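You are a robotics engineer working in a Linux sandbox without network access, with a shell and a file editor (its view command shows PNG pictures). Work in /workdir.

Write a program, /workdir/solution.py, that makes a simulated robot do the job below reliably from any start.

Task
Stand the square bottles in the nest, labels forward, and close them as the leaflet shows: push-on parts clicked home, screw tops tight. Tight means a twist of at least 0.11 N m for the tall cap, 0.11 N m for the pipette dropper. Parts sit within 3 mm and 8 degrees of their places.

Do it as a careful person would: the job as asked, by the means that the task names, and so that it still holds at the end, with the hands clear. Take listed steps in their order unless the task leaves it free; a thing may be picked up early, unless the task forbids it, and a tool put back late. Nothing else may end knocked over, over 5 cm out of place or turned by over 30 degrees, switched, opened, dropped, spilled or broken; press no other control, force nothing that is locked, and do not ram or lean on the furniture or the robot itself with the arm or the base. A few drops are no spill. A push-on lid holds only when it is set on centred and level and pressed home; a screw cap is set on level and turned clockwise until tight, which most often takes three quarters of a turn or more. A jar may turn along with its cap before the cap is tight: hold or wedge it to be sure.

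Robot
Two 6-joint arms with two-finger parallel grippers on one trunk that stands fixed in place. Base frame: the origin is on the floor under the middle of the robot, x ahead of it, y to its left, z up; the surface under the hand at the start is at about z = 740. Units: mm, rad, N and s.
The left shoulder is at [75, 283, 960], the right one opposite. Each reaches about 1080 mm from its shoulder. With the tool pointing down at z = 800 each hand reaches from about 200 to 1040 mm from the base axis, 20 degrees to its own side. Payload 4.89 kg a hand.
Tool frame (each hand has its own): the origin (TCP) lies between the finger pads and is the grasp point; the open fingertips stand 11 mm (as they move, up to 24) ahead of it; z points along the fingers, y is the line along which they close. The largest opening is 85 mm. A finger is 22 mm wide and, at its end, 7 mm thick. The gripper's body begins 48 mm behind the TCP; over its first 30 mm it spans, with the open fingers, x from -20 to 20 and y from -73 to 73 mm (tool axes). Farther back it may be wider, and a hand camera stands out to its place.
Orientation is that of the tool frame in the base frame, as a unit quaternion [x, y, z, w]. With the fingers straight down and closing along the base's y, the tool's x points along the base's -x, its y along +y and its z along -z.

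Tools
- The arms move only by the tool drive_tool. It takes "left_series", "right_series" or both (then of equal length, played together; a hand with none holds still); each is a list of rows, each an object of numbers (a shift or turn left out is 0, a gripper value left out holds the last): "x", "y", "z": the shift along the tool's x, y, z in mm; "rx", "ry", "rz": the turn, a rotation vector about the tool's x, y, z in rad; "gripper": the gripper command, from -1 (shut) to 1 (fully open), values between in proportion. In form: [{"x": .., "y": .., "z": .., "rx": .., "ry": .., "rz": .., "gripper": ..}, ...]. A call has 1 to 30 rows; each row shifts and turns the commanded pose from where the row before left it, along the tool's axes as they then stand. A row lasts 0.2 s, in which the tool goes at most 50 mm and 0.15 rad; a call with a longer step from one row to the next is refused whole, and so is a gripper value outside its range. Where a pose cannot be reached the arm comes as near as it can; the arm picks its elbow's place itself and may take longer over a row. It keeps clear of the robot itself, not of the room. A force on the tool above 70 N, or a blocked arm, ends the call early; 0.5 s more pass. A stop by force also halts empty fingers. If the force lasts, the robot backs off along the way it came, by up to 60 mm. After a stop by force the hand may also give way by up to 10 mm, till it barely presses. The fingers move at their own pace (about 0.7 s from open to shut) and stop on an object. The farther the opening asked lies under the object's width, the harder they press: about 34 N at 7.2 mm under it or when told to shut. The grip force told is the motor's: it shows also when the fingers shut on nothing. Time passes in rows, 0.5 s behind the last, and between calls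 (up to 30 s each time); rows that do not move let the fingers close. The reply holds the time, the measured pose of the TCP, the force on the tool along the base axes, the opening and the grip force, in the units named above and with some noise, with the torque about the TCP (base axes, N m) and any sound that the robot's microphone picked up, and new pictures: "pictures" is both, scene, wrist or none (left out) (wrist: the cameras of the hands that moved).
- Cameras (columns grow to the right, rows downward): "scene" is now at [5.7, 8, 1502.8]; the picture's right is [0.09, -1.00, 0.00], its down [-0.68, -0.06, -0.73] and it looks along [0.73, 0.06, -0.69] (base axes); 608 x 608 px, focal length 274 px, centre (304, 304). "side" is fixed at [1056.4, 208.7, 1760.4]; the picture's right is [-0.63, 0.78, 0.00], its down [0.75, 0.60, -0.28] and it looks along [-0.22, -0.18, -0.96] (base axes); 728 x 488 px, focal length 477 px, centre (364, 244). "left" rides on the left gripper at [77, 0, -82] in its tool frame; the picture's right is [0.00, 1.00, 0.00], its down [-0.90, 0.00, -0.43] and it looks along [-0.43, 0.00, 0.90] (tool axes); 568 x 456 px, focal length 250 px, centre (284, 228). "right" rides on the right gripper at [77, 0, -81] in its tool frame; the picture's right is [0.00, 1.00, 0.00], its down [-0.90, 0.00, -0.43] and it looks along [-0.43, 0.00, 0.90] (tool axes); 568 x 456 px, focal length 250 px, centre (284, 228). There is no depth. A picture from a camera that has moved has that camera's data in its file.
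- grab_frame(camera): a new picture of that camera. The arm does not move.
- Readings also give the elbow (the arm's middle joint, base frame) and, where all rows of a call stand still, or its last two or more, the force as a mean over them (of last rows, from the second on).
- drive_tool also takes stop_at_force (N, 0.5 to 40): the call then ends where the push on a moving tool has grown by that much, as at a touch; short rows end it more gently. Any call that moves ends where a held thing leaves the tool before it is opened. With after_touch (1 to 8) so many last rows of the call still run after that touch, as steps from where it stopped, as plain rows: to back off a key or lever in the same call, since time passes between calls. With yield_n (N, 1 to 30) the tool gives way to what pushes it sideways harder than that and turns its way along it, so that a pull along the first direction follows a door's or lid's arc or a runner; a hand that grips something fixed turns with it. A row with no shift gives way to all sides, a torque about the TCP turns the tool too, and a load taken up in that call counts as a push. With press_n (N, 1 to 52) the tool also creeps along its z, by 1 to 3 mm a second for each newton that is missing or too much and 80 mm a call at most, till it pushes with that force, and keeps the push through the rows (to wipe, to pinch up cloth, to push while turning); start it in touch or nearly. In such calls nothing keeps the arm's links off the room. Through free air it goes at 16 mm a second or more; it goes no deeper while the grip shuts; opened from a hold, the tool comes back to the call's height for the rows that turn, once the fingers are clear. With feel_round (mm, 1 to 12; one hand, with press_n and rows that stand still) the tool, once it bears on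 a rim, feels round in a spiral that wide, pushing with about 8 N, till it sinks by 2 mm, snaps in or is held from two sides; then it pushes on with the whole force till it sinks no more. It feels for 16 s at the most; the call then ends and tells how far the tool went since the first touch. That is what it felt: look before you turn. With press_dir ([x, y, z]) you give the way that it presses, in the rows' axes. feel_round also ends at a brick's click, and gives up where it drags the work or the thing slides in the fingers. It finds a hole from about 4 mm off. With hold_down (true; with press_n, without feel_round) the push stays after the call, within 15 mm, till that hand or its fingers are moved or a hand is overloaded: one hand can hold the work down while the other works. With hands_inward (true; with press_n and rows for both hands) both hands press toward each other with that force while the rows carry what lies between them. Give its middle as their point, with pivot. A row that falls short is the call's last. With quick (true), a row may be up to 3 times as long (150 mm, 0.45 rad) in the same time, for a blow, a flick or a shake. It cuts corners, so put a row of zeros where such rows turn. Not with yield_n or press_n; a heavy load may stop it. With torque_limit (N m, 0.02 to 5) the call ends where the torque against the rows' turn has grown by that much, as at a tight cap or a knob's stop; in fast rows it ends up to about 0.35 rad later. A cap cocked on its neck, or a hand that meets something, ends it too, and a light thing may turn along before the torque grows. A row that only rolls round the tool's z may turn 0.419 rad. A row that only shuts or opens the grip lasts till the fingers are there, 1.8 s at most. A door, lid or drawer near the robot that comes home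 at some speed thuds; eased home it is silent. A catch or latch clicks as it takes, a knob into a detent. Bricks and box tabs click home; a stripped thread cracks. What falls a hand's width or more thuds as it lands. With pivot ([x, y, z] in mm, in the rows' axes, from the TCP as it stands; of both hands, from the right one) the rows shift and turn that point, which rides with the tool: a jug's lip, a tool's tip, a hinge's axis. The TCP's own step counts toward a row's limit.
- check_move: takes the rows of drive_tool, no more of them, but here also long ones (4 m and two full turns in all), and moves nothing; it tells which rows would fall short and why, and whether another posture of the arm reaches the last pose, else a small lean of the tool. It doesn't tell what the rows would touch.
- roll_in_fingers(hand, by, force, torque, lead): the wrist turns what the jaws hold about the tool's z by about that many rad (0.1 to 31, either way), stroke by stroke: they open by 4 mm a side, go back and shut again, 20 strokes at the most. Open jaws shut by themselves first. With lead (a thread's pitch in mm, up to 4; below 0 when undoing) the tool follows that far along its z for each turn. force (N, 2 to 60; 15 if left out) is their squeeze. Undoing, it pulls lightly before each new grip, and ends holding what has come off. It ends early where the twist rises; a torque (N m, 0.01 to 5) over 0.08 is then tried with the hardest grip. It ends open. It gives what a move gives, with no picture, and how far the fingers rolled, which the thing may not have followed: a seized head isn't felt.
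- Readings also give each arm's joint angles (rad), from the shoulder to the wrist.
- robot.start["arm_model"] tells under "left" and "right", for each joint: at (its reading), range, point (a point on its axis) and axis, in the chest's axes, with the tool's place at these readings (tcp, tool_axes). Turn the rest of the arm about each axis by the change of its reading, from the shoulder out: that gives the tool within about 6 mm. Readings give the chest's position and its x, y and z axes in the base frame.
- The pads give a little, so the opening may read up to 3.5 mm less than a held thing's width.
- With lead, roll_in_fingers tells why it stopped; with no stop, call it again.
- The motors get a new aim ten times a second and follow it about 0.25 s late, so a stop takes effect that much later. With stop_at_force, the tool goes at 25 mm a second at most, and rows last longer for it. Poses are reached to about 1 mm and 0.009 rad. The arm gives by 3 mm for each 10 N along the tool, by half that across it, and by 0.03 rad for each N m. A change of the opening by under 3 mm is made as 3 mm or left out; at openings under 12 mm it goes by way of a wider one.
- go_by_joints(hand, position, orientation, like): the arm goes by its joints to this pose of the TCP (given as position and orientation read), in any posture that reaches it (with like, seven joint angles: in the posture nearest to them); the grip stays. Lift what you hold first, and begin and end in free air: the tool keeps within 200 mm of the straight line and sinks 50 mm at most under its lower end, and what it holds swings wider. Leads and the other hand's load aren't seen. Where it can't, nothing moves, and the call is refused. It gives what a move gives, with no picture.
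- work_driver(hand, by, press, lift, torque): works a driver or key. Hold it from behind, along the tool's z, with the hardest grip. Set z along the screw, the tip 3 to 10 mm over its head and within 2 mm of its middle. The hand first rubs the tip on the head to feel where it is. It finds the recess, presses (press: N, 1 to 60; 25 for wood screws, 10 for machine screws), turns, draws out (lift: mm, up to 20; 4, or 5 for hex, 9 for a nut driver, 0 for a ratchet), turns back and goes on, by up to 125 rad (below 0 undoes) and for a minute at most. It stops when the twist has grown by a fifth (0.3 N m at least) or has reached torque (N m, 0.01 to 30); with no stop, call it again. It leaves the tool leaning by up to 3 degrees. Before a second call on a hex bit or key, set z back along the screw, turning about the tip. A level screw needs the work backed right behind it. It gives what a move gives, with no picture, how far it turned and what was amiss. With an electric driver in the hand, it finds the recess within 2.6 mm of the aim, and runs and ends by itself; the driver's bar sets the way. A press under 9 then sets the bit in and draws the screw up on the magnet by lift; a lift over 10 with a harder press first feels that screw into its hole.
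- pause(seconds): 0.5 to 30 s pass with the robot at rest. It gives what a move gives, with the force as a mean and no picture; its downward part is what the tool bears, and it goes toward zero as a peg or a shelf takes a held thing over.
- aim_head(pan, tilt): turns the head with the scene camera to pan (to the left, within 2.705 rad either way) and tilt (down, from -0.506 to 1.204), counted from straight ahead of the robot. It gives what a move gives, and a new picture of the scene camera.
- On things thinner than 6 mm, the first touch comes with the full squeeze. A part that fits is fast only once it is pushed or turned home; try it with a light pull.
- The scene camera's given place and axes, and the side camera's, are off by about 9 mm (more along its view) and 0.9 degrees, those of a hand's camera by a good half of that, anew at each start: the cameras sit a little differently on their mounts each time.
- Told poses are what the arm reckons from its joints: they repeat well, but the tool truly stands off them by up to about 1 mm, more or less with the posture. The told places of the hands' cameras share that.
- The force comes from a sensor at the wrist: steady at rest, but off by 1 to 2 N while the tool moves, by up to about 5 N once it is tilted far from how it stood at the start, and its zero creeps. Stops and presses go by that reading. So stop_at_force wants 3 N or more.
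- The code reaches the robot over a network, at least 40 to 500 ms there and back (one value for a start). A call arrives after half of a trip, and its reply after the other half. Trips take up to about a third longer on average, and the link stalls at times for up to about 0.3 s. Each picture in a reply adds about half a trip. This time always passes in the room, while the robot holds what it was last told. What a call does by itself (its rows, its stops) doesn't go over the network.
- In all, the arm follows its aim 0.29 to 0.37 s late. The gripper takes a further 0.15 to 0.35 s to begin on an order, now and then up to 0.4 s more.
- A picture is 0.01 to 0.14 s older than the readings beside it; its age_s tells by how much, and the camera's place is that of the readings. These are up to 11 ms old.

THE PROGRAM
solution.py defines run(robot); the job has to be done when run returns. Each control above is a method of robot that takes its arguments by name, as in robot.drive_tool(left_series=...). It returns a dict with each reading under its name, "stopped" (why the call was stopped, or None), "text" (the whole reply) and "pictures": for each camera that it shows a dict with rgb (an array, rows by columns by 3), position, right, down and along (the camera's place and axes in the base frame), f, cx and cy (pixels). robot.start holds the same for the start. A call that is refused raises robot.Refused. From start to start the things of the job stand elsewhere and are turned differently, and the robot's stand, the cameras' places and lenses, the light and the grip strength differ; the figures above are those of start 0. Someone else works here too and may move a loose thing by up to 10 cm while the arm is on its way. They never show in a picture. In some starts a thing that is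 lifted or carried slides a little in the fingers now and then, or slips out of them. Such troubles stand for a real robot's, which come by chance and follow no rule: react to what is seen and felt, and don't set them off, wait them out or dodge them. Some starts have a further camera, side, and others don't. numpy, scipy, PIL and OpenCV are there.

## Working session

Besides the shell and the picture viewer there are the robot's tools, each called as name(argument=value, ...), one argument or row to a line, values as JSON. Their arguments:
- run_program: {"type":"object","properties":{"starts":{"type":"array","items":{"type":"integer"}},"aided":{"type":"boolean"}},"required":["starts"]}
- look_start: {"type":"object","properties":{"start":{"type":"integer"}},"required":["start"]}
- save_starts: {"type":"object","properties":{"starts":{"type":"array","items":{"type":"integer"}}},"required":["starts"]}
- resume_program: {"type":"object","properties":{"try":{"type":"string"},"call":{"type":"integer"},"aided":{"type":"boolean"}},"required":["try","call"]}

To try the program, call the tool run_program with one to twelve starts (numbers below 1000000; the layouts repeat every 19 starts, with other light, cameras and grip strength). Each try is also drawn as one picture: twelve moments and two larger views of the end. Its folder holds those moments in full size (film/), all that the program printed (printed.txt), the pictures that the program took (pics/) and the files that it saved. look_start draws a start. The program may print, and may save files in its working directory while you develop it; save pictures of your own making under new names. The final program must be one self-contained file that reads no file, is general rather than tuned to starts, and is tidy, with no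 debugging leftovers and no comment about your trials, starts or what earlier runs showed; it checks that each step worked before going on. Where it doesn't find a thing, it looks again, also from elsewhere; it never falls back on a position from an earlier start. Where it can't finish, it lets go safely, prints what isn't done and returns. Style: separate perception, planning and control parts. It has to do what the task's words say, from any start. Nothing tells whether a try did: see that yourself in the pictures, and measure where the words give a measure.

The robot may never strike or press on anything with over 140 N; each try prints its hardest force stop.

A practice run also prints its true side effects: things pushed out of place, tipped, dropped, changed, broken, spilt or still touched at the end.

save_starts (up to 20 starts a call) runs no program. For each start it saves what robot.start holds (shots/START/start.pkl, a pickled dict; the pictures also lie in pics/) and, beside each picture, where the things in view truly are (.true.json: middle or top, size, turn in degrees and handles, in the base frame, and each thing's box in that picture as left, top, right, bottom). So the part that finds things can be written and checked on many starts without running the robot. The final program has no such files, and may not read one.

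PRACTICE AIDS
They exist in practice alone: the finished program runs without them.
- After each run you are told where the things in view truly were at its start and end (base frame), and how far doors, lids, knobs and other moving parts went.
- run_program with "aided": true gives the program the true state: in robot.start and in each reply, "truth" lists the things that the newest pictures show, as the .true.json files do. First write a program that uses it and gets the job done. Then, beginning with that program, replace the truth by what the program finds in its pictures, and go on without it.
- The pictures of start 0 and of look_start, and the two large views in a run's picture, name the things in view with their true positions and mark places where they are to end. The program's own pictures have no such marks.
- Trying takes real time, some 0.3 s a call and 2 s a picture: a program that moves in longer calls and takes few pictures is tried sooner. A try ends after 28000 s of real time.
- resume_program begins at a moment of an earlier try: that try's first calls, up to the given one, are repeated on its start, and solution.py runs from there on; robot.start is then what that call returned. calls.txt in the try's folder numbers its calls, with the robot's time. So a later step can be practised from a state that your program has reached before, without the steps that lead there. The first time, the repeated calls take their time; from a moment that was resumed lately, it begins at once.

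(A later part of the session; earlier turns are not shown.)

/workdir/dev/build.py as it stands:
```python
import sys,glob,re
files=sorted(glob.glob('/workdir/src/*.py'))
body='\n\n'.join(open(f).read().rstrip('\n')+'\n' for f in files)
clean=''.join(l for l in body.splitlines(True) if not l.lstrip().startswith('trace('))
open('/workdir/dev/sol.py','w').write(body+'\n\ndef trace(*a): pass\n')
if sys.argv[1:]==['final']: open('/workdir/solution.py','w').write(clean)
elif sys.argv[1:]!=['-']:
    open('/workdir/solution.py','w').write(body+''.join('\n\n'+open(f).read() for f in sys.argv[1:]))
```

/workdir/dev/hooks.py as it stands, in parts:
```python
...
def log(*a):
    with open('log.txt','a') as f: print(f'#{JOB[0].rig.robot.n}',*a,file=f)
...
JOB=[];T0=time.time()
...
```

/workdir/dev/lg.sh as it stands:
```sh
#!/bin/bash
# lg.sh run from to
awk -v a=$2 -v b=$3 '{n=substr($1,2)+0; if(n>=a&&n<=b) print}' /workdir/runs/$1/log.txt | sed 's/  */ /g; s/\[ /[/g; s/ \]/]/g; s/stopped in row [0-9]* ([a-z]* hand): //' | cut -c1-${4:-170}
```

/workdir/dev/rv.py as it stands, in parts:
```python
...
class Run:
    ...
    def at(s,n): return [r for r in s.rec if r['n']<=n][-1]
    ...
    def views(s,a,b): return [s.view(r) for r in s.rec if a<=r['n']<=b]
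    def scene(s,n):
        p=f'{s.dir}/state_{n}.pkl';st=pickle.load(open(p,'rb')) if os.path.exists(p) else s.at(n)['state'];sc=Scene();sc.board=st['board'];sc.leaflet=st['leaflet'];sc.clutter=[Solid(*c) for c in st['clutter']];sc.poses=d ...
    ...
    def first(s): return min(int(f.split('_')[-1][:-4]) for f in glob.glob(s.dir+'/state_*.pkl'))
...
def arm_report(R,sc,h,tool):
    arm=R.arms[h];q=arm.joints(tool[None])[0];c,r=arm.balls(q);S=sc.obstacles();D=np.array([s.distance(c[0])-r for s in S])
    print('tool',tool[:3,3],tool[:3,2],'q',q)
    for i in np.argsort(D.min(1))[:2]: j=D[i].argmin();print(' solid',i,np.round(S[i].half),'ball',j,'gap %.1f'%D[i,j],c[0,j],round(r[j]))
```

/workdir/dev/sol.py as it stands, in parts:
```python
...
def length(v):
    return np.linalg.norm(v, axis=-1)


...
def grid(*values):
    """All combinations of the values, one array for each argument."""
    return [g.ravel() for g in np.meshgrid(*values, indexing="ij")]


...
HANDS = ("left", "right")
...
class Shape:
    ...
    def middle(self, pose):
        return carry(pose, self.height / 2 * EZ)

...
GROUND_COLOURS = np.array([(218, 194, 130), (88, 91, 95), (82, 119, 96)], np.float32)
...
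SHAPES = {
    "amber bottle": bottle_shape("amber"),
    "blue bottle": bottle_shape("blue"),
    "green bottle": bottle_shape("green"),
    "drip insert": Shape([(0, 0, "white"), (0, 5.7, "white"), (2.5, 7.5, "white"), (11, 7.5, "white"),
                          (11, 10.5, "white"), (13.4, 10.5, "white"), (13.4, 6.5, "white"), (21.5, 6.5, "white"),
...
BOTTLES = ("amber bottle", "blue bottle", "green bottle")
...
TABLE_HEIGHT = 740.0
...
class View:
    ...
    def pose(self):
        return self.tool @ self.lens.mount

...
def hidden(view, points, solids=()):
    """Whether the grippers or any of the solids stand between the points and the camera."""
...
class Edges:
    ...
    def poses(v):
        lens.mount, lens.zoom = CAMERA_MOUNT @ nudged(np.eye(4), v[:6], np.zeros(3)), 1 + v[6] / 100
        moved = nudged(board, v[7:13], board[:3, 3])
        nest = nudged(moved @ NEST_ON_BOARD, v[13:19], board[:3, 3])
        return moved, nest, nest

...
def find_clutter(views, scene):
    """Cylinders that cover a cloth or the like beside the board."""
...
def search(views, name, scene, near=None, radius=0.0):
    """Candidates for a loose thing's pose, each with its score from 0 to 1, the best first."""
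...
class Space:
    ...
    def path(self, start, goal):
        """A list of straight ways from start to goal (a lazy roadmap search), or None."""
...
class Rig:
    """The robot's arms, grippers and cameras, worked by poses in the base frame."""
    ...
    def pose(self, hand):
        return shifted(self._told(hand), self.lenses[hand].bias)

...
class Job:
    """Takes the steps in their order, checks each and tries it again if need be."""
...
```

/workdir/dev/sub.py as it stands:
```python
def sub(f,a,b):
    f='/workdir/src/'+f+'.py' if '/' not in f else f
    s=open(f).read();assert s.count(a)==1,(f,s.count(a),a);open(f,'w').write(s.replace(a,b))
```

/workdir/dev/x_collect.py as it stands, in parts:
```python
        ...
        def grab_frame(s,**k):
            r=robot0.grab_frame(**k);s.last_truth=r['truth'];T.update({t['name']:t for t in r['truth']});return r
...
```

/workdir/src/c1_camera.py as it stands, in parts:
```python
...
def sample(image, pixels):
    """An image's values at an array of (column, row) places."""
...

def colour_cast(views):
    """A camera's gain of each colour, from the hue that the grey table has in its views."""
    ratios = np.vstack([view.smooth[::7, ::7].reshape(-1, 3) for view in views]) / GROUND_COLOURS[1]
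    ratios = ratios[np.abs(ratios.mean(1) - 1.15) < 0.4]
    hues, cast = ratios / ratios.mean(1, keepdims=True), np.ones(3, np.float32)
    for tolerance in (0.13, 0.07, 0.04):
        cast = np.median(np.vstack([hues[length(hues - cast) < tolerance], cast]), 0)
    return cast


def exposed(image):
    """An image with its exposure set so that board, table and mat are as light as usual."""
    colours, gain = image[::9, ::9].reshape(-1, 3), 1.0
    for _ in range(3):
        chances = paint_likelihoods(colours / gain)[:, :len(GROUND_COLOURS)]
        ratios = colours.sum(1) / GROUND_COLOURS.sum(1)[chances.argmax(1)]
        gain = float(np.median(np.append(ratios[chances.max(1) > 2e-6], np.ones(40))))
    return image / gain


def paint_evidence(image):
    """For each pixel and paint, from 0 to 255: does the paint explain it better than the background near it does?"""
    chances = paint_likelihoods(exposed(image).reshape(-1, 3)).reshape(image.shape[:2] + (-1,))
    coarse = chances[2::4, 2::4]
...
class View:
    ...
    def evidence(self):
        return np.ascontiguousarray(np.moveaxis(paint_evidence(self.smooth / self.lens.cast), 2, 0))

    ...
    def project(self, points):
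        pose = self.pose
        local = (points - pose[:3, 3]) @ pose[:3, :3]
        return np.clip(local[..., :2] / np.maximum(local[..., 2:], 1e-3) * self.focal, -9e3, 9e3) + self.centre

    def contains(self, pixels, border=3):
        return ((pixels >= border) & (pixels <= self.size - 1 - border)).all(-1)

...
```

```bash
cd /workdir && export OMP_NUM_THREADS=1 && cat > /tmp/e3.py <<'EOF'
import sys; sys.path.insert(0,'/workdir/dev')
from sub import sub
s=open('/workdir/src/c1_camera.py').read()
a=s.index('def colour_cast(');b=s.index('def exposed(')
s=s[:a]+'''def colour_cast(views):
    """A camera's gain of each colour, from the commonest hue of the grey table in front of the robot."""
    points = np.stack(grid(np.arange(350, 1050, 22), np.arange(-450, 400, 22), [TABLE_HEIGHT]), 1)
    colours = [sample(view.smooth, view.project(points))[view.contains(view.project(points)) & ~hidden(view, points)]
               for view in views]
    ratios = np.vstack(colours + 8 * [GROUND_COLOURS[1]]) / GROUND_COLOURS[1]
    ratios = ratios[np.abs(ratios.mean(1) - 1.15) < 0.6]
    hues = ratios / ratios.mean(1, keepdims=True)
    hues = hues[length((hues - 1) / [0.33, 0.09, 0.33]) < 1]
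    alike = length(hues[::3, None] - hues) < 0.03
    return np.median(hues[alike[alike.sum(1).argmax()]], 0)


def balanced(image, cast):
    """An image without its colour cast. Burnt-out channels are made up as those of a white or a yellow thing."""
    burnt = np.moveaxis(np.clip((image - 245) / 7, 0, 1), 2, 0)
    red, green, blue = np.moveaxis(image / cast, 2, 0)
    green = green + burnt[1] * np.maximum(np.where(blue < 0.86 * green, 1.47 * blue, blue) - green, 0)
    red = red + burnt[0] * np.maximum(green * (0.75 + 0.25 * np.minimum(green / (blue + 1), 1.6)) - red, 0)
    return np.stack([red, green, blue + burnt[2] * np.maximum(0.97 * green - blue, 0)], -1)


'''+s[b:]
open('/workdir/src/c1_camera.py','w').write(s)
sub('c1_camera','paint_evidence(self.smooth / self.lens.cast), 2, 0))','paint_evidence(balanced(self.smooth, self.lens.cast)), 2, 0))')
EOF
python3 /tmp/e3.py; python3 dev/build.py -; cat > dev/ev2.py <<'EOF'
from rv import *
ORDER=[*BOTTLES,'dust cap','pipette dropper','pour spout','tall cap','drip insert']
if sys.argv[1]=='old': sol.balanced=lambda im,c:im/c
D={'none':1,'bright':1.4,'warm':np.array([1.19,.96,.85])*1.12,'cold':np.array([.86,1,1.15])*1.1,'dark':.68}
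def distort(W,d):
    for v in W:
        v.rgb=np.clip(v.rgb*D[d]+(v.rgb>252)*255.*(d!='dark'),0,255).astype(np.uint8) if d!='none' else v.rgb
        v.smooth=cv2.GaussianBlur(v.rgb.astype(np.float32),(0,0),.6);v.__dict__.pop('evidence',None)
for a in sys.argv[2:]:
    a,d=a.split(':');R=Run(a);n=R.first();sc=R.scene(n);sc.poses={};W=R.views(5,n);T=R.at(n)['T'];distort(W,d);out=f'{sys.argv[1]} {a[-2:]} {d:6s}'
    for l in R.lens.values(): l.cast=colour_cast([v for v in W if v.lens is l][:2])
    sc.clutter=find_clutter(W,sc)
    for n in ORDER:
        F=search(W,n,sc);sh=SHAPES[n]
        if F and F[0][1]>.12: sc.poses[n]=F[0][0]
        ok=[n in T and length(sh.middle(p)-T[n]['centre'])<12 for p,_ in F]
        a_,b_=max([f[1] for f,o in zip(F,ok) if o]+[0]),max([f[1] for f,o in zip(F,ok) if not o]+[0])
        out+=f'|{n[:3]} {100*a_:2.0f}/{100*b_:2.0f}'+('*' if b_>=a_ else ' ')
    print(out,len(sc.clutter),l.cast,flush=True)
EOF
A="023_start34:none 020_start48:none 023_start32:none 023_start32:bright 023_start32:cold 020_start42:none 020_start42:bright 020_start42:warm 020_start42:cold 020_start42:dark 023_start49:none 023_start49:bright 023_start49:warm"; cd dev; (python3 ev2.py old $A >/tmp/e1 2>&1 & python3 ev2.py new $A > /tmp/e2 2>&1; wait); paste -d'\n' /tmp/e1 /tmp/e2
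```

```text
old 34 none  |amb 39/ 0 |blu 55/ 0 |gre 45/ 0 |dus  0/ 0*|pip  0/ 5*|pou 25/14 |tal  0/10*|dri  0/18* 7 [1.19 0.96 0.85]
new 34 none  |amb 40/ 0 |blu 55/ 0 |gre 49/ 0 |dus  0/ 0*|pip  0/ 7*|pou 27/18 |tal  0/13*|dri  0/17* 7 [1.19 0.96 0.85]
old 48 none  |amb 66/ 0 |blu 58/ 0 |gre 52/ 0 |dus 75/ 0 |pip 40/ 7 |pou 39/14 |tal 65/13 |dri 53/31  9 [0.97 1.   1.03]
new 48 none  |amb 66/ 0 |blu 58/ 0 |gre 52/ 0 |dus 75/ 0 |pip 39/ 7 |pou 39/14 |tal 66/13 |dri 53/30  9 [0.97 1.   1.03]
old 32 none  |amb 60/ 0 |blu 54/ 0 |gre 58/ 0 |dus 75/ 0 |pip 36/ 6 |pou 38/13 |tal 49/17 |dri 29/29* 7 [1.02 1.   0.98]
new 32 none  |amb 60/ 0 |blu 54/ 0 |gre 58/ 0 |dus 75/ 0 |pip 36/ 6 |pou 38/13 |tal 49/17 |dri 29/29* 7 [1.02 1.   0.98]
old 32 bright|amb 60/ 0 |blu 55/ 0 |gre 56/ 0 |dus 74/ 0 |pip  0/ 3*|pou 32/ 9 |tal 45/14 |dri 25/31* 7 [1.02 1.   0.98]
new 32 bright|amb 60/ 0 |blu 55/ 0 |gre 57/ 0 |dus 73/ 0 |pip 39/ 6 |pou 39/14 |tal 49/18 |dri 27/31* 7 [1.02 1.   0.98]
old 32 cold  |amb 59/ 0 |blu 54/ 0 |gre 59/ 0 |dus 75/ 0 |pip 37/ 6 |pou 37/15 |tal 48/16 |dri 30/30* 7 [0.87 1.   1.13]
new 32 cold  |amb 59/ 0 |blu 54/ 0 |gre 59/ 0 |dus 75/ 0 |pip 37/ 6 |pou 37/15 |tal 48/16 |dri 30/29  7 [0.87 1.   1.13]
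old 42 none  |amb 56/ 0 |blu 47/ 0 |gre 46/ 0 |dus 75/ 0 |pip 43/ 7 |pou 34/11 |tal 54/13 |dri 51/29  7 [1.01 1.   0.99]
new 42 none  |amb 56/ 0 |blu 47/ 0 |gre 46/ 0 |dus 75/ 0 |pip 43/ 7 |pou 34/10 |tal 54/13 |dri 51/29  7 [1.01 1.   0.99]
old 42 bright|amb 55/ 0 |blu 43/ 0 |gre 44/ 0 |dus 74/ 0 |pip  0/ 8*|pou 22/18 |tal 49/16 |dri 47/28  7 [1.01 1.   0.99]
new 42 bright|amb 55/ 0 |blu 44/ 0 |gre 45/ 0 |dus 72/ 0 |pip 43/ 8 |pou 36/10 |tal 52/17 |dri 49/29  7 [1.01 1.   0.99]
old 42 warm  |amb 56/ 0 |blu 46/ 0 |gre 45/ 0 |dus 74/ 0 |pip 41/ 9 |pou 30/ 9 |tal 50/13 |dri  0/29* 7 [1.2  0.96 0.84]
new 42 warm  |amb 56/ 0 |blu 46/ 0 |gre 45/ 0 |dus 72/ 0 |pip 42/ 7 |pou 36/10 |tal 54/13 |dri 50/28  7 [1.2  0.96 0.84]
old 42 cold  |amb 56/ 0 |blu 47/ 0 |gre 46/ 0 |dus 76/ 0 |pip 46/12 |pou 34/10 |tal 54/14 |dri 49/28  7 [0.87 1.   1.13]
new 42 cold  |amb 56/ 0 |blu 47/ 0 |gre 46/ 0 |dus 76/ 0 |pip 46/ 8 |pou 34/10 |tal 54/14 |dri 50/28  7 [0.87 1.   1.13]
old 42 dark  |amb 56/ 0 |blu 46/ 0 |gre 45/ 0 |dus 75/ 0 |pip 43/ 6 |pou 34/ 8 |tal 53/ 9 |dri 51/28  7 [1.01 1.   0.99]
new 42 dark  |amb 56/ 0 |blu 46/ 0 |gre 45/ 0 |dus 75/ 0 |pip 43/ 6 |pou 34/ 8 |tal 53/ 9 |dri 51/28  7 [1.01 1.   0.99]
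old 49 none  |amb 58/ 0 |blu 53/ 0 |gre 47/ 0 |dus 67/ 0 |pip 36/ 7 |pou 35/ 9 |tal 61/20 |dri 46/23  7 [0.98 0.99 1.03]
new 49 none  |amb 58/ 0 |blu 53/ 0 |gre 47/ 0 |dus 67/ 0 |pip 36/ 8 |pou 35/ 9 |tal 61/20 |dri 46/23  7 [0.98 0.99 1.03]
old 49 bright|amb 58/ 0 |blu 52/ 0 |gre 47/ 0 |dus 67/ 0 |pip  0/ 6*|pou 35/11 |tal 59/17 |dri 44/23  7 [0.98 0.99 1.03]
new 49 bright|amb 59/ 0 |blu 52/ 0 |gre 47/ 0 |dus 66/ 0 |pip 38/ 9 |pou 37/12 |tal 60/21 |dri 44/23  7 [0.98 0.99 1.03]
old 49 warm  |amb 50/ 0 |blu 54/ 0 |gre 46/ 0 |dus 66/ 0 |pip 35/ 8 |pou 31/10 |tal 60/14 |dri 36/24  8 [1.17 0.96 0.88]
new 49 warm  |amb 59/ 0 |blu 54/ 0 |gre 46/ 0 |dus 66/ 0 |pip 37/ 9 |pou 36/11 |tal 61/19 |dri 46/23  7 [1.17 0.96 0.88]
```

```bash
cd /workdir; bash dev/lg.sh 023_start54 0 400 135 | grep -v "leads\|seen\|pre "
```

```text
#4 board [717.4 38.2 740.] 0.45519399605545346
#42 survey [720.6 40.1 738.9] [0.2 -0.7 0.9] leaflet [479.1 44.8 872.5] 0.7508844114233171
#42 BEGIN amber bottle real 144 cpu 23 sim 125
#46 plan right final lean 0 waist [0. 0. 29.1] w 37/52 c-3 goal [741. -35. 761.] z [0. 0. -1.]
#51 shut [0.2 1. 0.3]: F [-0.4 -0.3 0.7] w 36.7 | 
#58 held amber n2 s0.65 at [740.6 -35.3 843.] tilt 0 d [0.1 -0.9 0.2] 1° err [0.6 -0.3 -1.] 0
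#62 in [-0.1 0.4 0.1]: F [-0.2 0.2 0.3] w 36.7 | touch
#64 BEGIN amber bottle real 214 cpu 26 sim 204
#66 seated amber n2 s0.70 at [741.1 -34.4 804.5] tilt 2 d [0.6 0.5 0.5] 2° err [1.1 0.6 -0.5] 0
#66 BEGIN blue bottle real 216 cpu 26 sim 204
#72 plan right final lean 0 waist [0. 0. 29.1] w 37/52 c-1 goal [741. 40. 761.] z [0. 0. -1.]
#78 shut [0. -0.5 0.7]: F [-0.3 -0.2 0.5] w 36.7 | 
#84 held blue n2 s0.69 at [740.9 39.9 842.1] tilt 0 d [0.4 0.2 -0.1] 0° err [0.9 -0.1 -0.9] 0
#88 in [0.6 -0.1 -0.1]: F [-1. -0.3 0.7] w 36.7 | touch
#90 BEGIN blue bottle real 281 cpu 29 sim 278
#92 seated blue n2 s0.70 at [741.1 39.8 804.6] tilt 1 d [0.5 -0.3 0.7] 1° err [1.1 -0.2 -0.4] 0
#95 BEGIN green bottle real 291 cpu 30 sim 292
#101 plan left final lean 0 waist [0. 0. 29.1] w 37/52 c2 goal [741. 115. 761.] z [0. 0. -1.]
#108 shut [-0.2 0.1 -0.2]: F [0.1 0. 0.3] w 36.7 | 
#114 held green n2 s0.65 at [741.3 115.2 841.9] tilt 0 d [0.3 -0.2 0.6] 0° err [1.3 0.2 -0.1] 0
#117 in [-0.2 0.1 0.5]: F [1.3 -0.5 0.8] w 36.7 | touch
#119 BEGIN green bottle real 363 cpu 32 sim 373
#121 seated green n2 s0.73 at [740.3 115.1 804.8] tilt 1 d [-0.3 0. 0.9] 1° err [0.3 0.1 -0.2] 0
#124 BEGIN drip insert real 374 cpu 33 sim 386
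#131 plan left stage lean 114 waist [-2.7 0. 18.] w 21/36 c53 goal [704. -169. 760.] z [0.2 -0.4 -0.9]
#138 shut [0.7 0.5 0.5]: F [0.4 0.3 1.] w 20.4 | 
#142 down [1.1 -0.5 -1.1]: F [1.1 -0.5 1.5] w 20.4 | touch
#144 BEGIN drip insert real 425 cpu 35 sim 449
#149 plan right final lean 20 waist [-5.3 -0. 18.] w 21/36 c26 goal [740. -35. 842.] z [0.3 0.2 -0.9]
#156 shut [0.4 -0.5 -0.4]: F [-1.6 -4.9 -1.8] w 20.4 | 
#162 held drip n2 s0.59 at [739.7 -34.7 877.6] tilt 1 d [-0.3 -0.4 -0.] 1° err [0.7 -0.7 -1.4] 1
#166 in [-0.2 -0.3 4.4]: F [-0.4 -0.8 -0.6] w 20.4 | touch
#168 BEGIN drip insert real 486 cpu 38 sim 527
#170 seated drip n2 s0.71 at [740. -34.6 851.2] tilt 1 d [-0.1 0.5 1.9] 1° err [-0. 0.4 -0.8] 0
#174 touch [0.1 0.1 0.1]: F [-0.3 -0.3 0.7] w 0.0 | touch
#175 press [1. 0.6 -1.5]: F [-3. -2.5 23.3] w 0.0 | heard: snap
#176 BEGIN tall cap real 506 cpu 38 sim 550
#181 plan left final lean 10 waist [0.2 0. 16.5] w 29/44 c0 goal [740. -35. 833.] z [0. 0.2 -1.]
#189 shut [-0.7 -0.7 0.]: F [-0.2 0.3 0.5] w 29.2 | 
#195 held tall n2 s0.62 at [744.5 -33.7 896.] tilt 2 d [-1.9 -0.8 -0.4] 2° err [-0.5 -0.7 -1.] 0
#199 in [0.2 0.4 5.]: F [-0.8 0. 1.2] w 29.2 | touch
#201 BEGIN tall cap real 580 cpu 40 sim 628
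#203 seated tall n2 s0.77 at [741.4 -36.7 854.9] tilt 1 d [1.3 -1.6 4.9] 1° err [0.4 -0.7 -0.1] 0
#209 screw [-0.4 0.8 -3.3]: F [-0.2 -0.4 0.2] w 42.3 | fingers rolled: 7.802 strokes: 5 stopped: the twist at the wrist rose to the tor
#210 BEGIN pour spout real 649 cpu 40 sim 697
#214 plan left final lean 55 waist [-2.7 0. 15.8] w 25/33 c20 goal [740. 40. 832.] z [-0.4 -0.7 -0.6]
#221 shut [0.4 -0.3 -0.1]: F [-1.8 -1.3 -1.] w 24.8 | 
#227 held pour n2 s0.39 at [741.6 40.8 892.7] tilt 3 d [0.5 1. -0.5] 3° err [0.6 0.8 -1.3] 1
#231 in [0.4 -0.2 0.9]: F [3.1 -0.6 3.] w 24.5 | touch
#233 BEGIN pour spout real 709 cpu 44 sim 759
#235 seated pour n2 s0.53 at [741.4 40. 863.2] tilt 0 d [1. 0.3 2.1] 0° err [0.4 0. 0.2] 0
#241 touch [-0.5 -0.3 0.4]: F [0.4 0.7 1.1] w 15.1 | touch
#242 press [-0.1 -0.8 -0.1]: F [-3.3 2.6 24.5] w 15.1 | 
#243 press [-0.1 -0.9 -1.]: F [-7.1 2.4 38.8] w 15.6 | heard: snap
#244 BEGIN dust cap real 744 cpu 44 sim 794
#249 plan left stage lean 90 waist [-5.3 0.8 18.1] w 19/34 c148 goal [622. -217. 757.] z [-0.3 -0.8 -0.6]
#257 shut [-0.1 -0.8 1.2]: F [-2. -1.6 2.6] w 19.2 | 
#262 down [-1.4 0.4 -0.6]: F [3.6 -1. 3.] w 19.2 | touch
#264 BEGIN dust cap real 807 cpu 46 sim 861
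#270 plan right final lean 20 waist [-8. -0. 13.2] w 15/30 c66 goal [741. 40. 878.] z [0.3 0.2 -0.9]
#277 shut [0.6 0.2 -0.]: F [-1.6 -4.1 0.2] w 14.5 | 
#283 held dust n2 s0.80 at [739. 43. 919.] tilt 3 d [0.3 1. -0.3] 3° err [1. 1. -1.] 0
#287 in [0.8 0.1 1.7]: F [0. -1. 0.] w 14.5 | touch
#289 BEGIN dust cap real 886 cpu 49 sim 937
#291 seated dust n2 s0.84 at [741.3 38.9 888.2] tilt 2 d [0. -1. 2.2] 2° err [0.3 -0.1 0.2] 0
#297 touch [0.4 0.3 0.4]: F [0.4 0. 2.] w 0.0 | touch
#298 press [1.3 -0.2 -1.1]: F [-2.8 1.9 23.7] w 0.0 | heard: snap
#299 BEGIN pipette dropper real 913 cpu 49 sim 964
#303 plan left stage lean 126 waist [0. 0. 15.5] w 29/44 c87 goal [721. -120. 764.] z [-0.1 -0.6 -0.8]
#310 shut [0.7 -0.2 0.3]: F [0.2 0.3 0.2] w 28.4 | 
#315 down [-1.3 0.4 -0.2]: F [1.9 -1.6 2.4] w 28.4 | touch
#317 BEGIN pipette dropper real 973 cpu 52 sim 1017
#323 plan right final lean 27 waist [-2.7 0. 12.5] w 29/44 c23 goal [740. 115. 783.] z [0.2 0.4 -0.9]
#332 shut [-0.4 0.4 -0.9]: F [-0.9 -4.6 -2.9] w 28.4 | 
#338 held pipet n2 s0.50 at [737.3 115.7 912.3] tilt 1 d [-1.1 -0.9 -0.5] 1° err [-0.7 -0.3 -2.7] 2
#342 in [0.5 0.3 3.]: F [0.4 -2.5 -0.4] w 28.4 | touch
#344 BEGIN pipette dropper real 1065 cpu 56 sim 1108
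#346 seated pipet n2 s0.64 at [741.3 115.3 834.2] tilt 0 d [1.6 -0. 3.3] 0° err [0.3 0.3 -1.8] 0
#353 screw [0.9 -0. -3.2]: F [-0.3 -0.1 0.5] w 44.0 | fingers rolled: 8.151 strokes: 5 stopped: the twist at the wrist rose to the torq
#355 END real 1131 cpu 57 {}
```

```bash
cd /workdir && bash dev/lg.sh 023_start15 222 240 330; bash dev/lg.sh 023_start53 274 282 300;  bash dev/lg.sh 023_start49 200 310 150 | grep -v "seen"
```

```text
#224 pre blue n1 s0.79 at [791.2 -373.5 791.5] tilt 0 d [0. -0.2 0.2] 0° err [0.2 -0.5 0.5] 0
#227 shut [-0.1 0.4 0.1]: F [0.3 0.9 -0.4] w 36.7 | 
#231 !! left hand out of reach, approached as far as the arm can: row 23 (row 23: the arm would meet the robot's body; short by 6.0 mm and 0.017 rad)
#232 !! left hand out of reach, approached as far as the arm can: row 1 (row 1: the arm would meet the robot's body; short by 35.0 mm and 0.017 rad)
#234 held blue n2 s0.72 at [689.2 -59.7 843.6] tilt 1 d [-0.8 -0.2 0.5] 1° err [-0.8 0.3 1.6] 0
#237 in [-0.3 -0.1 1.4]: F [0.1 0.2 0.2] w 36.7 | touch
#239 BEGIN blue bottle real 679 cpu 50 sim 684
#277 !! left hand out of reach, approached as far as the arm can: row 6 (row 6: the arm would meet the robot's body; short by 33.0 mm and 0.0 rad)
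#279 held green n2 s0.69 at [689.6 13.8 842.3] tilt 0 d [0. -0.3 -0.4] 1° err [0.6 -0.2 0.3] 0
#203 down [0.8 -0.4 -2.5]: F [0.1 0.9 0.7] w 20.4 | touch
#205 BEGIN drip insert real 557 cpu 42 sim 573
#209 plan right final lean 35 waist [-5.3 -0. 19.5] w 21/36 c57 goal [791. -184. 844.] z [0.3 0.5 -0.8]
#213 pre drip n1 s0.61 at [739.7 -331.3 759.9] tilt 89 d [-0. 0.2 0.2] 1° err [-0.3 0.7 0.9] 90
#216 shut [0.3 -0. 0.5]: F [-1. 2.2 3.2] w 20.4 | 
#223 held drip n2 s0.55 at [791.7 -184.1 878.3] tilt 5 d [0.8 0.4 0.3] 5° err [0.7 -0.1 1.3] 1
#223 TROUBLE it sits askew in the fingers @ ['set_in', '_replan']
#227 down [0.6 0.1 -2.5]: F [-0.1 2.6 1.9] w 20.4 | touch
#229 BEGIN drip insert real 614 cpu 45 sim 644
#235 plan right final lean 20 waist [-5.3 -0. 18.] w 21/36 c20 goal [791. -184. 844.] z [0.3 0.2 -0.9]
#238 pre drip n1 s0.65 at [741.1 -325.5 760.] tilt 70 d [0.1 0. 0.1] 1° err [-0.9 0.5 1.] 70
#242 shut [0.6 -1. 1.3]: F [-0.3 1.8 0.7] w 20.7 | 
#248 held drip n2 s0.66 at [791.4 -185.8 878.] tilt 2 d [0.3 -0.6 0.1] 2° err [-0.6 0.2 1.] 1
#252 in [-1. -0.4 3.8]: F [-0.9 -0.2 2.7] w 20.7 | touch
#254 BEGIN drip insert real 664 cpu 47 sim 706
#256 seated drip n2 s0.59 at [790.5 -184.5 852.3] tilt 2 d [-0.2 -0.3 1.5] 2° err [0.5 -0.5 0.3] 0
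#262 touch [-0.2 0.2 0.9]: F [0.1 0.2 0.3] w 0.0 | touch
#263 press [0.6 0.8 -0.9]: F [-2.1 -0.4 24.8] w 0.0 | heard: snap
#264 BEGIN tall cap real 684 cpu 47 sim 729
#269 plan right final lean 10 waist [-0.2 -0. 16.5] w 29/44 c2 goal [791. -184. 835.] z [0. 0.2 -1.]
#273 pre tall n1 s0.97 at [702.5 182.6 764.3] tilt 0 d [-0.2 0.6 -0.5] 0° err [-0.5 -0.4 0.3] 0
#277 shut [-0. -0.8 0.6]: F [-0.1 0.9 0.2] w 29.2 | 
#282 held tall n2 s0.61 at [790. -184.9 897.2] tilt 1 d [-0.5 -0.2 0.3] 1° err [-1. -0.9 0.2] 0
#286 in [-0.1 0.8 12.1]: F [-0.2 0.2 1.1] w 29.2 | touch
#287 !! the right tool went since the first touch: [0.3, -0.2, -7.5] it sank and bears again, or is held from two sides; the commanded pose is now the
#287 in [-0. 0.3 4.3]: F [0.2 0.4 0.4] w 29.2 | the right tool went since the first touch: [0.3, -0.2, -7.5] it sank and bears again, or is held from 
#289 BEGIN tall cap real 746 cpu 49 sim 800
#293 seated tall n3 s0.60 at [791.6 -183. 856.5] tilt 1 d [1. 1.2 5.1] 1° err [1.6 2. 1.5] 0
#299 screw [-2.7 -1.5 -3.2]: F [0.2 0.6 0.] w 43.5 | fingers rolled: 7.819 strokes: 5 stopped: the twist at the wrist rose to the torque asked for
#300 BEGIN pour spout real 812 cpu 50 sim 867
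#304 plan left final lean 65 waist [0. -0. 12.8] w 25/40 c35 goal [789. -111. 834.] z [-0.3 -0.8 -0.4]
#309 pre pour n1 s0.35 at [900.4 -23.2 761.3] tilt 91 d [0.5 0.1 -0.1] 1° err [0.4 -0.2 1.3] 90
```

```bash
cd /workdir && tail -13 runs/023_start54/calls.txt | cut -c1-220; cat > dev/x11.py <<'EOF'
_run=run
def run(robot):
    def peek(tag):
        r=JOB[0].rig.robot;r.aim_head(pan=0.0,tilt=0.75);r.grab_frame(camera='left');r.grab_frame(camera='right');log('  ',tag,[(n[:5],r.T[n]['centre'],r.T[n]['yaw']) for n in ('amber bottle','green bottle','pipette dropper','dust cap') if n in r.T])
    call=Rig._call
    def _call(s,control,**a):
        rep=call(s,control,**a)
        if control in('drive_tool','roll_in_fingers'): peek(control)
        if control=='roll_in_fingers': log(rep['text'])
        return rep
    Rig._call=_call
    _run(robot)
EOF
python3 dev/build.py dev/hooks.py dev/x11.py; echo "023_start54 344" > dev/resume.txt
```

```text
343 1105.5 s drive_tool
344 1107.9 s drive_tool
345 1108.2 s grab_frame
346 1108.8 s grab_frame
347 1116.3 s drive_tool
348 1117.5 s drive_tool
349 1122.9 s drive_tool
350 1125.1 s drive_tool
351 1126.7 s drive_tool
352 1131.2 s drive_tool
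353 1171.9 s roll_in_fingers
354 1174.6 s drive_tool
355 1179.7 s drive_tool
```

resume_program(
  try="023_start54",
  call=344,
  aided=true,
)

```text
start 54: the program ran to its end; ended at 1204 s after 38 calls; force stops 0; side effects: none; picture: runs/028_start54/film.png
truly, at the start (base frame, mm): amber square bottle middle [758.0, -275.0, 791.0], turned -162.0 degrees; blue square bottle middle [852.0, -217.0, 791.0], turned -30.0 degrees; green square bottle middle [653.0, -56.0, 791.0], turned -40.0 degrees; drip insert middle [885.0, 95.0, 749.0], turned 9.0 degrees; tall cap middle [717.0, 337.0, 764.0], turned -118.0 degrees; pour spout middle [872.0, 191.0, 752.0], turned -146.0 degrees; dust cap middle [797.0, 398.0, 747.0], turned -93.0 degrees; pipette dropper middle [639.0, 382.0, 754.0], turned 54.0 degrees; stapler middle [740.0, 610.0, 916.0], turned -100.0 degrees; stapler arm middle [740.0, 608.0, 941.0], turned to -0.0 degrees (shut 0.0, open 9.0); marker pen middle [500.0, 610.0, 909.0], turned -170.0 degrees; closure trial leaflet middle [459.0, 44.0, 873.0], turned 90.0 degrees; cheesecloth middle [670.0, -459.0, 768.0], its own corners [[686.0, -441.0, 749.0], [727.0, -351.0, 744.0], [694.0, -524.0, 770.0], [630.0, -608.0, 741.0]], 21% lying open; tape dispenser middle [950.0, 600.0, 936.0], turned -90.0 degrees; bottle nest middle [740.0, 40.0, 766.0], turned 90.0 degrees; closure trial board middle [720.0, 40.0, 770.0], turned 90.0 degrees
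truly, at the end (base frame, mm): amber square bottle middle [748.0, -33.0, 805.0], turned 92.0 degrees; blue square bottle middle [745.0, 41.0, 805.0], turned 92.0 degrees; green square bottle middle [742.0, 116.0, 805.0], turned 90.0 degrees; drip insert middle [748.0, -33.0, 851.0], turned -158.0 degrees; tall cap middle [748.0, -33.0, 851.0], turned 124.0 degrees; pour spout middle [745.0, 41.0, 862.0], turned 54.0 degrees; dust cap middle [745.0, 41.0, 887.0], turned 144.0 degrees; pipette dropper middle [742.0, 116.0, 832.0], turned -77.0 degrees; marker pen middle [500.0, 610.0, 909.0], turned -170.0 degrees; stapler arm middle [740.0, 608.0, 941.0], turned to -0.0 degrees (shut 0.0, open 9.0); stapler middle [740.0, 610.0, 916.0], turned -100.0 degrees; cheesecloth middle [670.0, -459.0, 768.0], its own corners [[686.0, -441.0, 749.0], [727.0, -351.0, 744.0], [694.0, -524.0, 770.0], [630.0, -608.0, 741.0]], 21% lying open; ink pad middle [460.0, 800.0, 907.0], turned -90.0 degrees; PACKED stamp middle [580.0, 830.0, 935.0], turned -90.0 degrees; tape dispenser middle [950.0, 600.0, 936.0], turned -90.0 degrees
truly, parts that move: stapler arm turns from 0 (shut) to 9 (open) degrees: -0 at the start, -0 to -0 on the way, -0 at the end
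All three bottles stand in the nest and are closed.
```

```bash
cd /workdir && cut -c1-230 runs/028_start54/log.txt | grep "^#"
```

```text
#344 BEGIN pipette dropper real 1081 cpu 1 sim 1108
#346 seated pipet n2 s0.65 at [741.1 115.6 834.1] tilt 1 d [1.4 0.3 3.2] 1° err [ 0.1  0.6 -1.9] 0
#350    drive_tool [('amber', [748.0, -33.0, 805.0], 92.0), ('green', [741.0, 115.0, 805.0], 92.0), ('pipet', [741.0, 115.0, 836.0], 15.0), ('dust ', [745.0, 41.0, 887.0], 144.0)]
#354    drive_tool [('amber', [748.0, -33.0, 805.0], 92.0), ('green', [741.0, 115.0, 805.0], 92.0), ('pipet', [741.0, 115.0, 836.0], 15.0), ('dust ', [745.0, 41.0, 887.0], 144.0)]
#358    drive_tool [('amber', [748.0, -33.0, 805.0], 92.0), ('green', [741.0, 115.0, 805.0], 92.0), ('pipet', [741.0, 115.0, 836.0], 15.0), ('dust ', [745.0, 41.0, 887.0], 144.0)]
#362    drive_tool [('amber', [748.0, -33.0, 805.0], 92.0), ('green', [741.0, 115.0, 805.0], 92.0), ('pipet', [741.0, 115.0, 836.0], 15.0), ('dust ', [745.0, 41.0, 887.0], 144.0)]
#366    drive_tool [('amber', [748.0, -33.0, 805.0], 92.0), ('green', [741.0, 115.0, 805.0], 92.0), ('pipet', [741.0, 115.0, 836.0], 15.0), ('dust ', [745.0, 41.0, 887.0], 144.0)]
#370    drive_tool [('amber', [748.0, -33.0, 805.0], 92.0), ('green', [741.0, 115.0, 805.0], 92.0), ('pipet', [741.0, 115.0, 836.0], 15.0), ('dust ', [745.0, 41.0, 887.0], 144.0)]
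#374    roll_in_fingers [('amber', [748.0, -33.0, 805.0], 92.0), ('green', [742.0, 116.0, 805.0], 90.0), ('pipet', [742.0, 116.0, 832.0], -77.0), ('dust ', [745.0, 41.0, 887.0], 144.0)]
#374 time: 1188.3
#374 screw [ 1.   1.  -3.1]: F [0.1 0.  0.5] w 43.5 | fingers rolled: 8.343 strokes: 5 stopped: the twist at the wrist rose to the torque asked for
#378    drive_tool [('amber', [748.0, -33.0, 805.0], 92.0), ('green', [742.0, 116.0, 805.0], 90.0), ('pipet', [742.0, 116.0, 832.0], -77.0), ('dust ', [745.0, 41.0, 887.0], 144.0)]
#382    drive_tool [('amber', [748.0, -33.0, 805.0], 92.0), ('green', [742.0, 116.0, 805.0], 90.0), ('pipet', [742.0, 116.0, 832.0], -77.0), ('dust ', [745.0, 41.0, 887.0], 144.0)]
#382 END real 1190 cpu 2 {}
```

```bash
cd /workdir/dev && export OMP_NUM_THREADS=1 && python3 -c "
from rv import *
R=Run('023_start54');p=None
for r in R.rec:
    t=[(r['T'][n]['centre'],r['T'][n]['yaw']) for n in ('amber bottle','bottle nest','closure trial board','closure trial leaflet') if n in r['T']]
    if t!=p: print(r['n'],r['hand'],t)
    p=t
for n in (328,337,338,345):
    r=R.at(n);print(r['n'],r['hand'])
    for h in HANDS: arm_report(R,R.scene(n),h,r['tools'][h])
"; sed -n 325,344p ../runs/023_start54/calls.txt | tr '\n' ';'
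```

```text
2 left [([758.0, -275.0, 791.0], -162.0), ([740.0, 40.0, 766.0], 90.0), ([720.0, 40.0, 770.0], 90.0), ([459.0, 44.0, 873.0], 90.0)]
57 left [([740.0, -35.0, 844.0], 91.0), ([740.0, 40.0, 766.0], 90.0), ([720.0, 40.0, 770.0], 90.0), ([459.0, 44.0, 873.0], 90.0)]
65 left [([740.0, -35.0, 805.0], 91.0), ([740.0, 40.0, 766.0], 90.0), ([720.0, 40.0, 770.0], 90.0), ([459.0, 44.0, 873.0], 90.0)]
179 left [([740.0, -35.0, 805.0], 90.0), ([740.0, 40.0, 766.0], 90.0), ([720.0, 40.0, 770.0], 90.0), ([459.0, 44.0, 873.0], 90.0)]
202 right [([741.0, -36.0, 805.0], 90.0), ([740.0, 40.0, 766.0], 90.0), ([720.0, 40.0, 770.0], 90.0), ([459.0, 44.0, 873.0], 90.0)]
212 left [([740.0, -35.0, 805.0], 88.0), ([740.0, 40.0, 766.0], 90.0), ([720.0, 40.0, 770.0], 90.0), ([459.0, 44.0, 873.0], 90.0)]
321 right [([748.0, -33.0, 805.0], 92.0), ([745.0, 41.0, 766.0], 92.0), ([720.0, 40.0, 770.0], 90.0), ([459.0, 44.0, 873.0], 90.0)]
328 right
tool [ 561.21  518.81 1123.11] [-0.01  0.01 -1.  ] q [[-0.46  0.01  1.61  1.62  1.58 -1.5 ]]
 solid 10 [152. 210.   2.] ball 45 gap 207.2 [ 137.39  264.21 1101.55] 76
 solid 16 [ 14. 145. 112.] ball 45 gap 227.4 [ 137.39  264.21 1101.55] 76
tool [ 702.99 -223.91  793.79] [ 0.15  0.85 -0.5 ] q [[-0.24  0.77  1.84  2.49  0.53  1.42]]
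 solid 18 [61. 61. 55.] ball 4 gap 57.9 [ 667.54 -430.47  914.88] 43
 solid 17 [68. 68. 55.] ball 4 gap 57.9 [ 667.54 -430.47  914.88] 43
337 left
tool [767.11 189.91 987.01] [-0.04 -0.8  -0.6 ] q [[-0.14  0.62  1.34  1.71  0.67 -0.91]]
 solid 8 [340. 258.  26.] ball 8 gap 138.2 [ 658.5   540.16 1157.12] 68
 solid 10 [152. 210.   2.] ball 43 gap 159.2 [ 211.52  265.1  1141.14] 77
tool [734.69 109.59 935.39] [ 0.24  0.41 -0.88] q [[ 0.43  0.75  1.24  2.41  1.3  -0.57]]
 solid 10 [152. 210.   2.] ball 23 gap 128.4 [ 504.53 -177.   1172.52] 67
 solid 16 [ 14. 145. 112.] ball 0 gap 139.4 [ 559.63  -42.45 1091.69] 48
338 right
tool [767.11 189.91 987.01] [-0.04 -0.8  -0.6 ] q [[-0.14  0.62  1.34  1.71  0.67 -0.91]]
 solid 8 [340. 258.  26.] ball 8 gap 138.2 [ 658.5   540.16 1157.12] 68
 solid 10 [152. 210.   2.] ball 43 gap 159.2 [ 211.52  265.1  1141.14] 77
tool [734.69 109.59 935.39] [ 0.24  0.41 -0.88] q [[ 0.43  0.75  1.24  2.41  1.3  -0.57]]
 solid 10 [152. 210.   2.] ball 23 gap 128.4 [ 504.53 -177.   1172.52] 67
 solid 16 [ 14. 145. 112.] ball 0 gap 139.4 [ 559.63  -42.45 1091.69] 48
345 left
tool [767.11 189.81 986.91] [-0.05 -0.8  -0.6 ] q [[-0.14  0.62  1.34  1.71  0.67 -0.91]]
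 solid 8 [340. 258.  26.] ball 8 gap 138.5 [ 659.26  539.98 1157.46] 68
 solid 10 [152. 210.   2.] ball 43 gap 158.9 [ 211.68  265.07 1140.97] 77
tool [726.99  89.89 896.09] [ 0.24  0.43 -0.87] q [[ 0.41  0.76  1.35  2.53  1.27 -0.59]]
 solid 10 [152. 210.   2.] ball 0 gap 101.4 [ 550.89  -63.51 1049.87] 48
 solid 16 [ 14. 145. 112.] ball 0 gap 106.5 [ 550.89  -63.51 1049.87] 48
325 1049.4 s drive_tool;326 1056.4 s drive_tool;327 1057.7 s drive_tool;328 1058.0 s grab_frame;329 1059.9 s drive_tool;330 1061.5 s drive_tool;331 1065.9 s drive_tool;332 1068.0 s drive_tool;333 1070.0 s drive_tool;334 1077.1 s drive_tool;335 1084.2 s drive_tool;336 1089.0 s drive_tool;337 1089.3 s grab_frame;338 1089.8 s grab_frame;339 1093.9 s drive_tool;340 1095.5 s drive_tool;341 1097.0 s drive_tool;342 1103.8 s drive_tool;343 1105.5 s drive_tool;344 1107.9 s drive_tool;
```

```bash
cd /workdir; echo "023_start54 299" > dev/resume.txt; cat > dev/x11.py <<'EOF'
_run=run
def run(robot):
    def peek(tag):
        rig=JOB[0].rig;r=rig.robot;r.aim_head(pan=0.0,tilt=0.75);r.grab_frame(camera='left');r.grab_frame(camera='right');log('  ',[(n[:5],r.T[n]['centre'],r.T[n]['yaw']) for n in ('amber bottle','pipette dropper') if n in r.T],*[rig.pose(h)[:3,3].round() for h in HANDS])
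    call=Rig._call
    def _call(s,control,**a):
        rep=call(s,control,**a)
        if control=='drive_tool': s.reply=rep;peek(control)
        if s.robot.n>385: raise SystemExit
        return rep
    Rig._call=_call;Job.clear_hands=lambda s:None
    try: _run(robot)
    except SystemExit: pass
EOF
python3 dev/build.py dev/hooks.py dev/x11.py
```

```text
(no output)
```

resume_program(
  try="023_start54",
  call=299,
  aided=true,
)

```text
start 54: the program ran to its end; ended at 1104 s after 89 calls; force stops 0; side effects: none; picture: runs/029_start54/film.png
truly, at the start (base frame, mm): amber square bottle middle [758.0, -275.0, 791.0], turned -162.0 degrees; blue square bottle middle [852.0, -217.0, 791.0], turned -30.0 degrees; green square bottle middle [653.0, -56.0, 791.0], turned -40.0 degrees; drip insert middle [885.0, 95.0, 749.0], turned 9.0 degrees; tall cap middle [717.0, 337.0, 764.0], turned -118.0 degrees; pour spout middle [872.0, 191.0, 752.0], turned -146.0 degrees; dust cap middle [797.0, 398.0, 747.0], turned -93.0 degrees; pipette dropper middle [639.0, 382.0, 754.0], turned 54.0 degrees; stapler middle [740.0, 610.0, 916.0], turned -100.0 degrees; stapler arm middle [740.0, 608.0, 941.0], turned to -0.0 degrees (shut 0.0, open 9.0); marker pen middle [500.0, 610.0, 909.0], turned -170.0 degrees; closure trial leaflet middle [459.0, 44.0, 873.0], turned 90.0 degrees; cheesecloth middle [670.0, -459.0, 768.0], its own corners [[686.0, -441.0, 749.0], [727.0, -351.0, 744.0], [694.0, -524.0, 770.0], [630.0, -608.0, 741.0]], 21% lying open; tape dispenser middle [950.0, 600.0, 936.0], turned -90.0 degrees; bottle nest middle [740.0, 40.0, 766.0], turned 90.0 degrees; closure trial board middle [720.0, 40.0, 770.0],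 turned 90.0 degrees
truly, at the end (base frame, mm): amber square bottle middle [745.0, -27.0, 814.0], turned 91.0 degrees; blue square bottle middle [743.0, 41.0, 805.0], turned 91.0 degrees; green square bottle middle [740.0, 115.0, 805.0], turned 91.0 degrees; drip insert middle [746.0, -16.0, 859.0], turned -160.0 degrees; tall cap middle [746.0, -16.0, 860.0], turned 123.0 degrees; pour spout middle [743.0, 41.0, 862.0], turned 53.0 degrees; dust cap middle [743.0, 41.0, 887.0], turned 143.0 degrees; pipette dropper middle [711.0, -166.0, 762.0], turned 170.0 degrees; bottle nest middle [742.0, 40.0, 766.0], turned 91.0 degrees; closure trial board middle [720.0, 40.0, 770.0], turned 90.0 degrees; marker pen middle [500.0, 610.0, 909.0], turned -170.0 degrees; closure trial leaflet middle [459.0, 44.0, 873.0], turned 90.0 degrees; stapler arm middle [740.0, 608.0, 941.0], turned to -0.0 degrees (shut 0.0, open 9.0); stapler middle [740.0, 610.0, 916.0], turned -100.0 degrees; cheesecloth middle [670.0, -459.0, 768.0], its own corners [[686.0, -441.0, 749.0], [727.0, -351.0, 744.0], [694.0, -524.0, 770.0], [630.0, -608.0, 741.0]], 21% lying open; ink pad middle [460.0, 800.0, 907.0], turned -90.0 degrees
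truly, parts that move: stapler arm turns from 0 (shut) to 9 (open) degrees: -0 at the start, -0 to -0 on the way, -0 at the end
```

```bash
cd /workdir && d=$(ls -d runs/*_start54 | tail -1); echo $d; grep "^#" $d/log.txt | sed 's/  */ /g; s/\.0//g' | cut -c1-150
```

```text
runs/029_start54
#299 BEGIN pipette dropper real 862 cpu 1 sim 964
#303 [('amber', [740, -35, 805], 88), ('pipet', [639, 382, 754], 54)] [755. 311. 821.] [ 562. -521. 1117.]
#304 seen pipet n1 s0.39 at [641.4 381.8 752.6] tilt 83 d [ 1.4 -0.9 -0.7] 7° err [ 2.4 -0.2 -1.4] 90
#308 [('amber', [740, -35, 805], 88), ('pipet', [639, 382, 754], 54)] [611. 381. 872.] [ 562. -521. 1117.]
#309 seen pipet n1 s0.36 at [640.5 382.5 752.5] tilt 85 d [-0.9 0.7 -0. ] 2° err [ 1.5 0.5 -1.5] 90
#309 plan left stage lean 126 waist [ 0. 0. 15.5] w 29/44 c88 goal [ 721. -120. 764.] z [-0.1 -0.6 -0.8]
#313 [('amber', [740, -35, 805], 88), ('pipet', [639, 382, 754], 54)] [611. 381. 872.] [ 562. -521. 1117.]
#317 [('amber', [740, -35, 805], 88), ('pipet', [639, 382, 754], 54)] [659. 368. 800.] [ 562. -521. 1117.]
#318 pre pipet n1 s0.75 at [639.6 382.2 754.3] tilt 89 d [-0.9 -0.3 1.8] 3° err [0.6 0.2 0.3] 90
#322 [('amber', [740, -35, 805], 88), ('pipet', [639, 382, 754], 54)] [661. 367. 800.] [ 562. -521. 1117.]
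#326 [('amber', [740, -35, 805], 88), ('pipet', [639, 382, 754], 54)] [660. 366. 800.] [ 562. -521. 1117.]
#330 [('amber', [740, -35, 805], 88), ('pipet', [639, 382, 754], 54)] [637. 384. 765.] [ 562. -521. 1117.]
#334 [('amber', [740, -35, 805], 88), ('pipet', [639, 382, 754], 53)] [638. 384. 766.] [ 562. -521. 1117.]
#334 shut [ 0.2 -0.4 0.2]: F [0.5 0. 1.2] w 28.4 | 
#338 [('amber', [740, -35, 805], 88), ('pipet', [643, 379, 767], 53)] [642. 380. 778.] [ 562. -522. 1117.]
#342 [('amber', [740, -35, 805], 88), ('pipet', [681, 47, 909], 117)] [677. 41. 919.] [ 562. -521. 1117.]
#346 [('amber', [740, -35, 805], 88), ('pipet', [711, -166, 786], 168)] [ 711. -169. 797.] [ 562. -521. 1117.]
#350 [('amber', [740, -35, 805], 88), ('pipet', [711, -166, 767], 168)] [ 712. -169. 778.] [ 562. -521. 1117.]
#354 [('amber', [740, -35, 805], 88), ('pipet', [711, -166, 763], 168)] [ 712. -169. 774.] [ 562. -521. 1117.]
#354 down [-1.1 0.8 -0.7]: F [ 2.4 -1. 2.1] w 28.4 | stopped in row 10 (left hand): touch
#358 [('amber', [740, -35, 805], 88), ('pipet', [711, -166, 762], 170)] [ 712. -169. 774.] [ 562. -521. 1117.]
#362 [('amber', [742, -28, 810], 90), ('pipet', [711, -166, 762], 170)] [ 714. -145. 806.] [ 562. -522. 1117.]
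#362 BEGIN pipette dropper real 989 cpu 5 sim 1053
#366 [('amber', [745, -27, 814], 91), ('pipet', [711, -166, 762], 170)] [ 595. 407. 1081.] [ 562. -521. 1117.]
#370 [('amber', [745, -27, 814], 91), ('pipet', [711, -166, 762], 170)] [ 563. 522. 1125.] [ 562. -521. 1117.]
#374 [('amber', [745, -27, 814], 91), ('pipet', [711, -166, 762], 170)] [ 563. 522. 1125.] [ 722. -193. 884.]
#375 seen pipet n1 s00 at [ 712.7 -167.1 763.7] tilt 90 d [0. 0. 0.] 0° err [ 1.7 -1.1 1.7] 90
#379 [('amber', [745, -27, 814], 91), ('pipet', [711, -166, 762], 170)] [ 563. 522. 1125.] [643. -43. 822.]
#380 seen pipet n1 s0.39 at [ 712. -163.6 760.4] tilt 86 d [-0.7 3.5 -3.2] 4° err [ 1. 2.4 -1.6] 90
#380 plan right final lean 27 waist [-2.7 0. 12.5] w 29/44 c21 goal [740. 115. 783.] z [ 0.2 0.4 -0.9]
#384 [('amber', [745, -27, 814], 91), ('pipet', [711, -166, 762], 170)] [ 563. 522. 1125.] [643. -43. 823.]
#388 [('amber', [745, -27, 814], 91), ('pipet', [711, -166, 762], 170)] [ 563. 522. 1125.] [ 667. -137. 838.]
```

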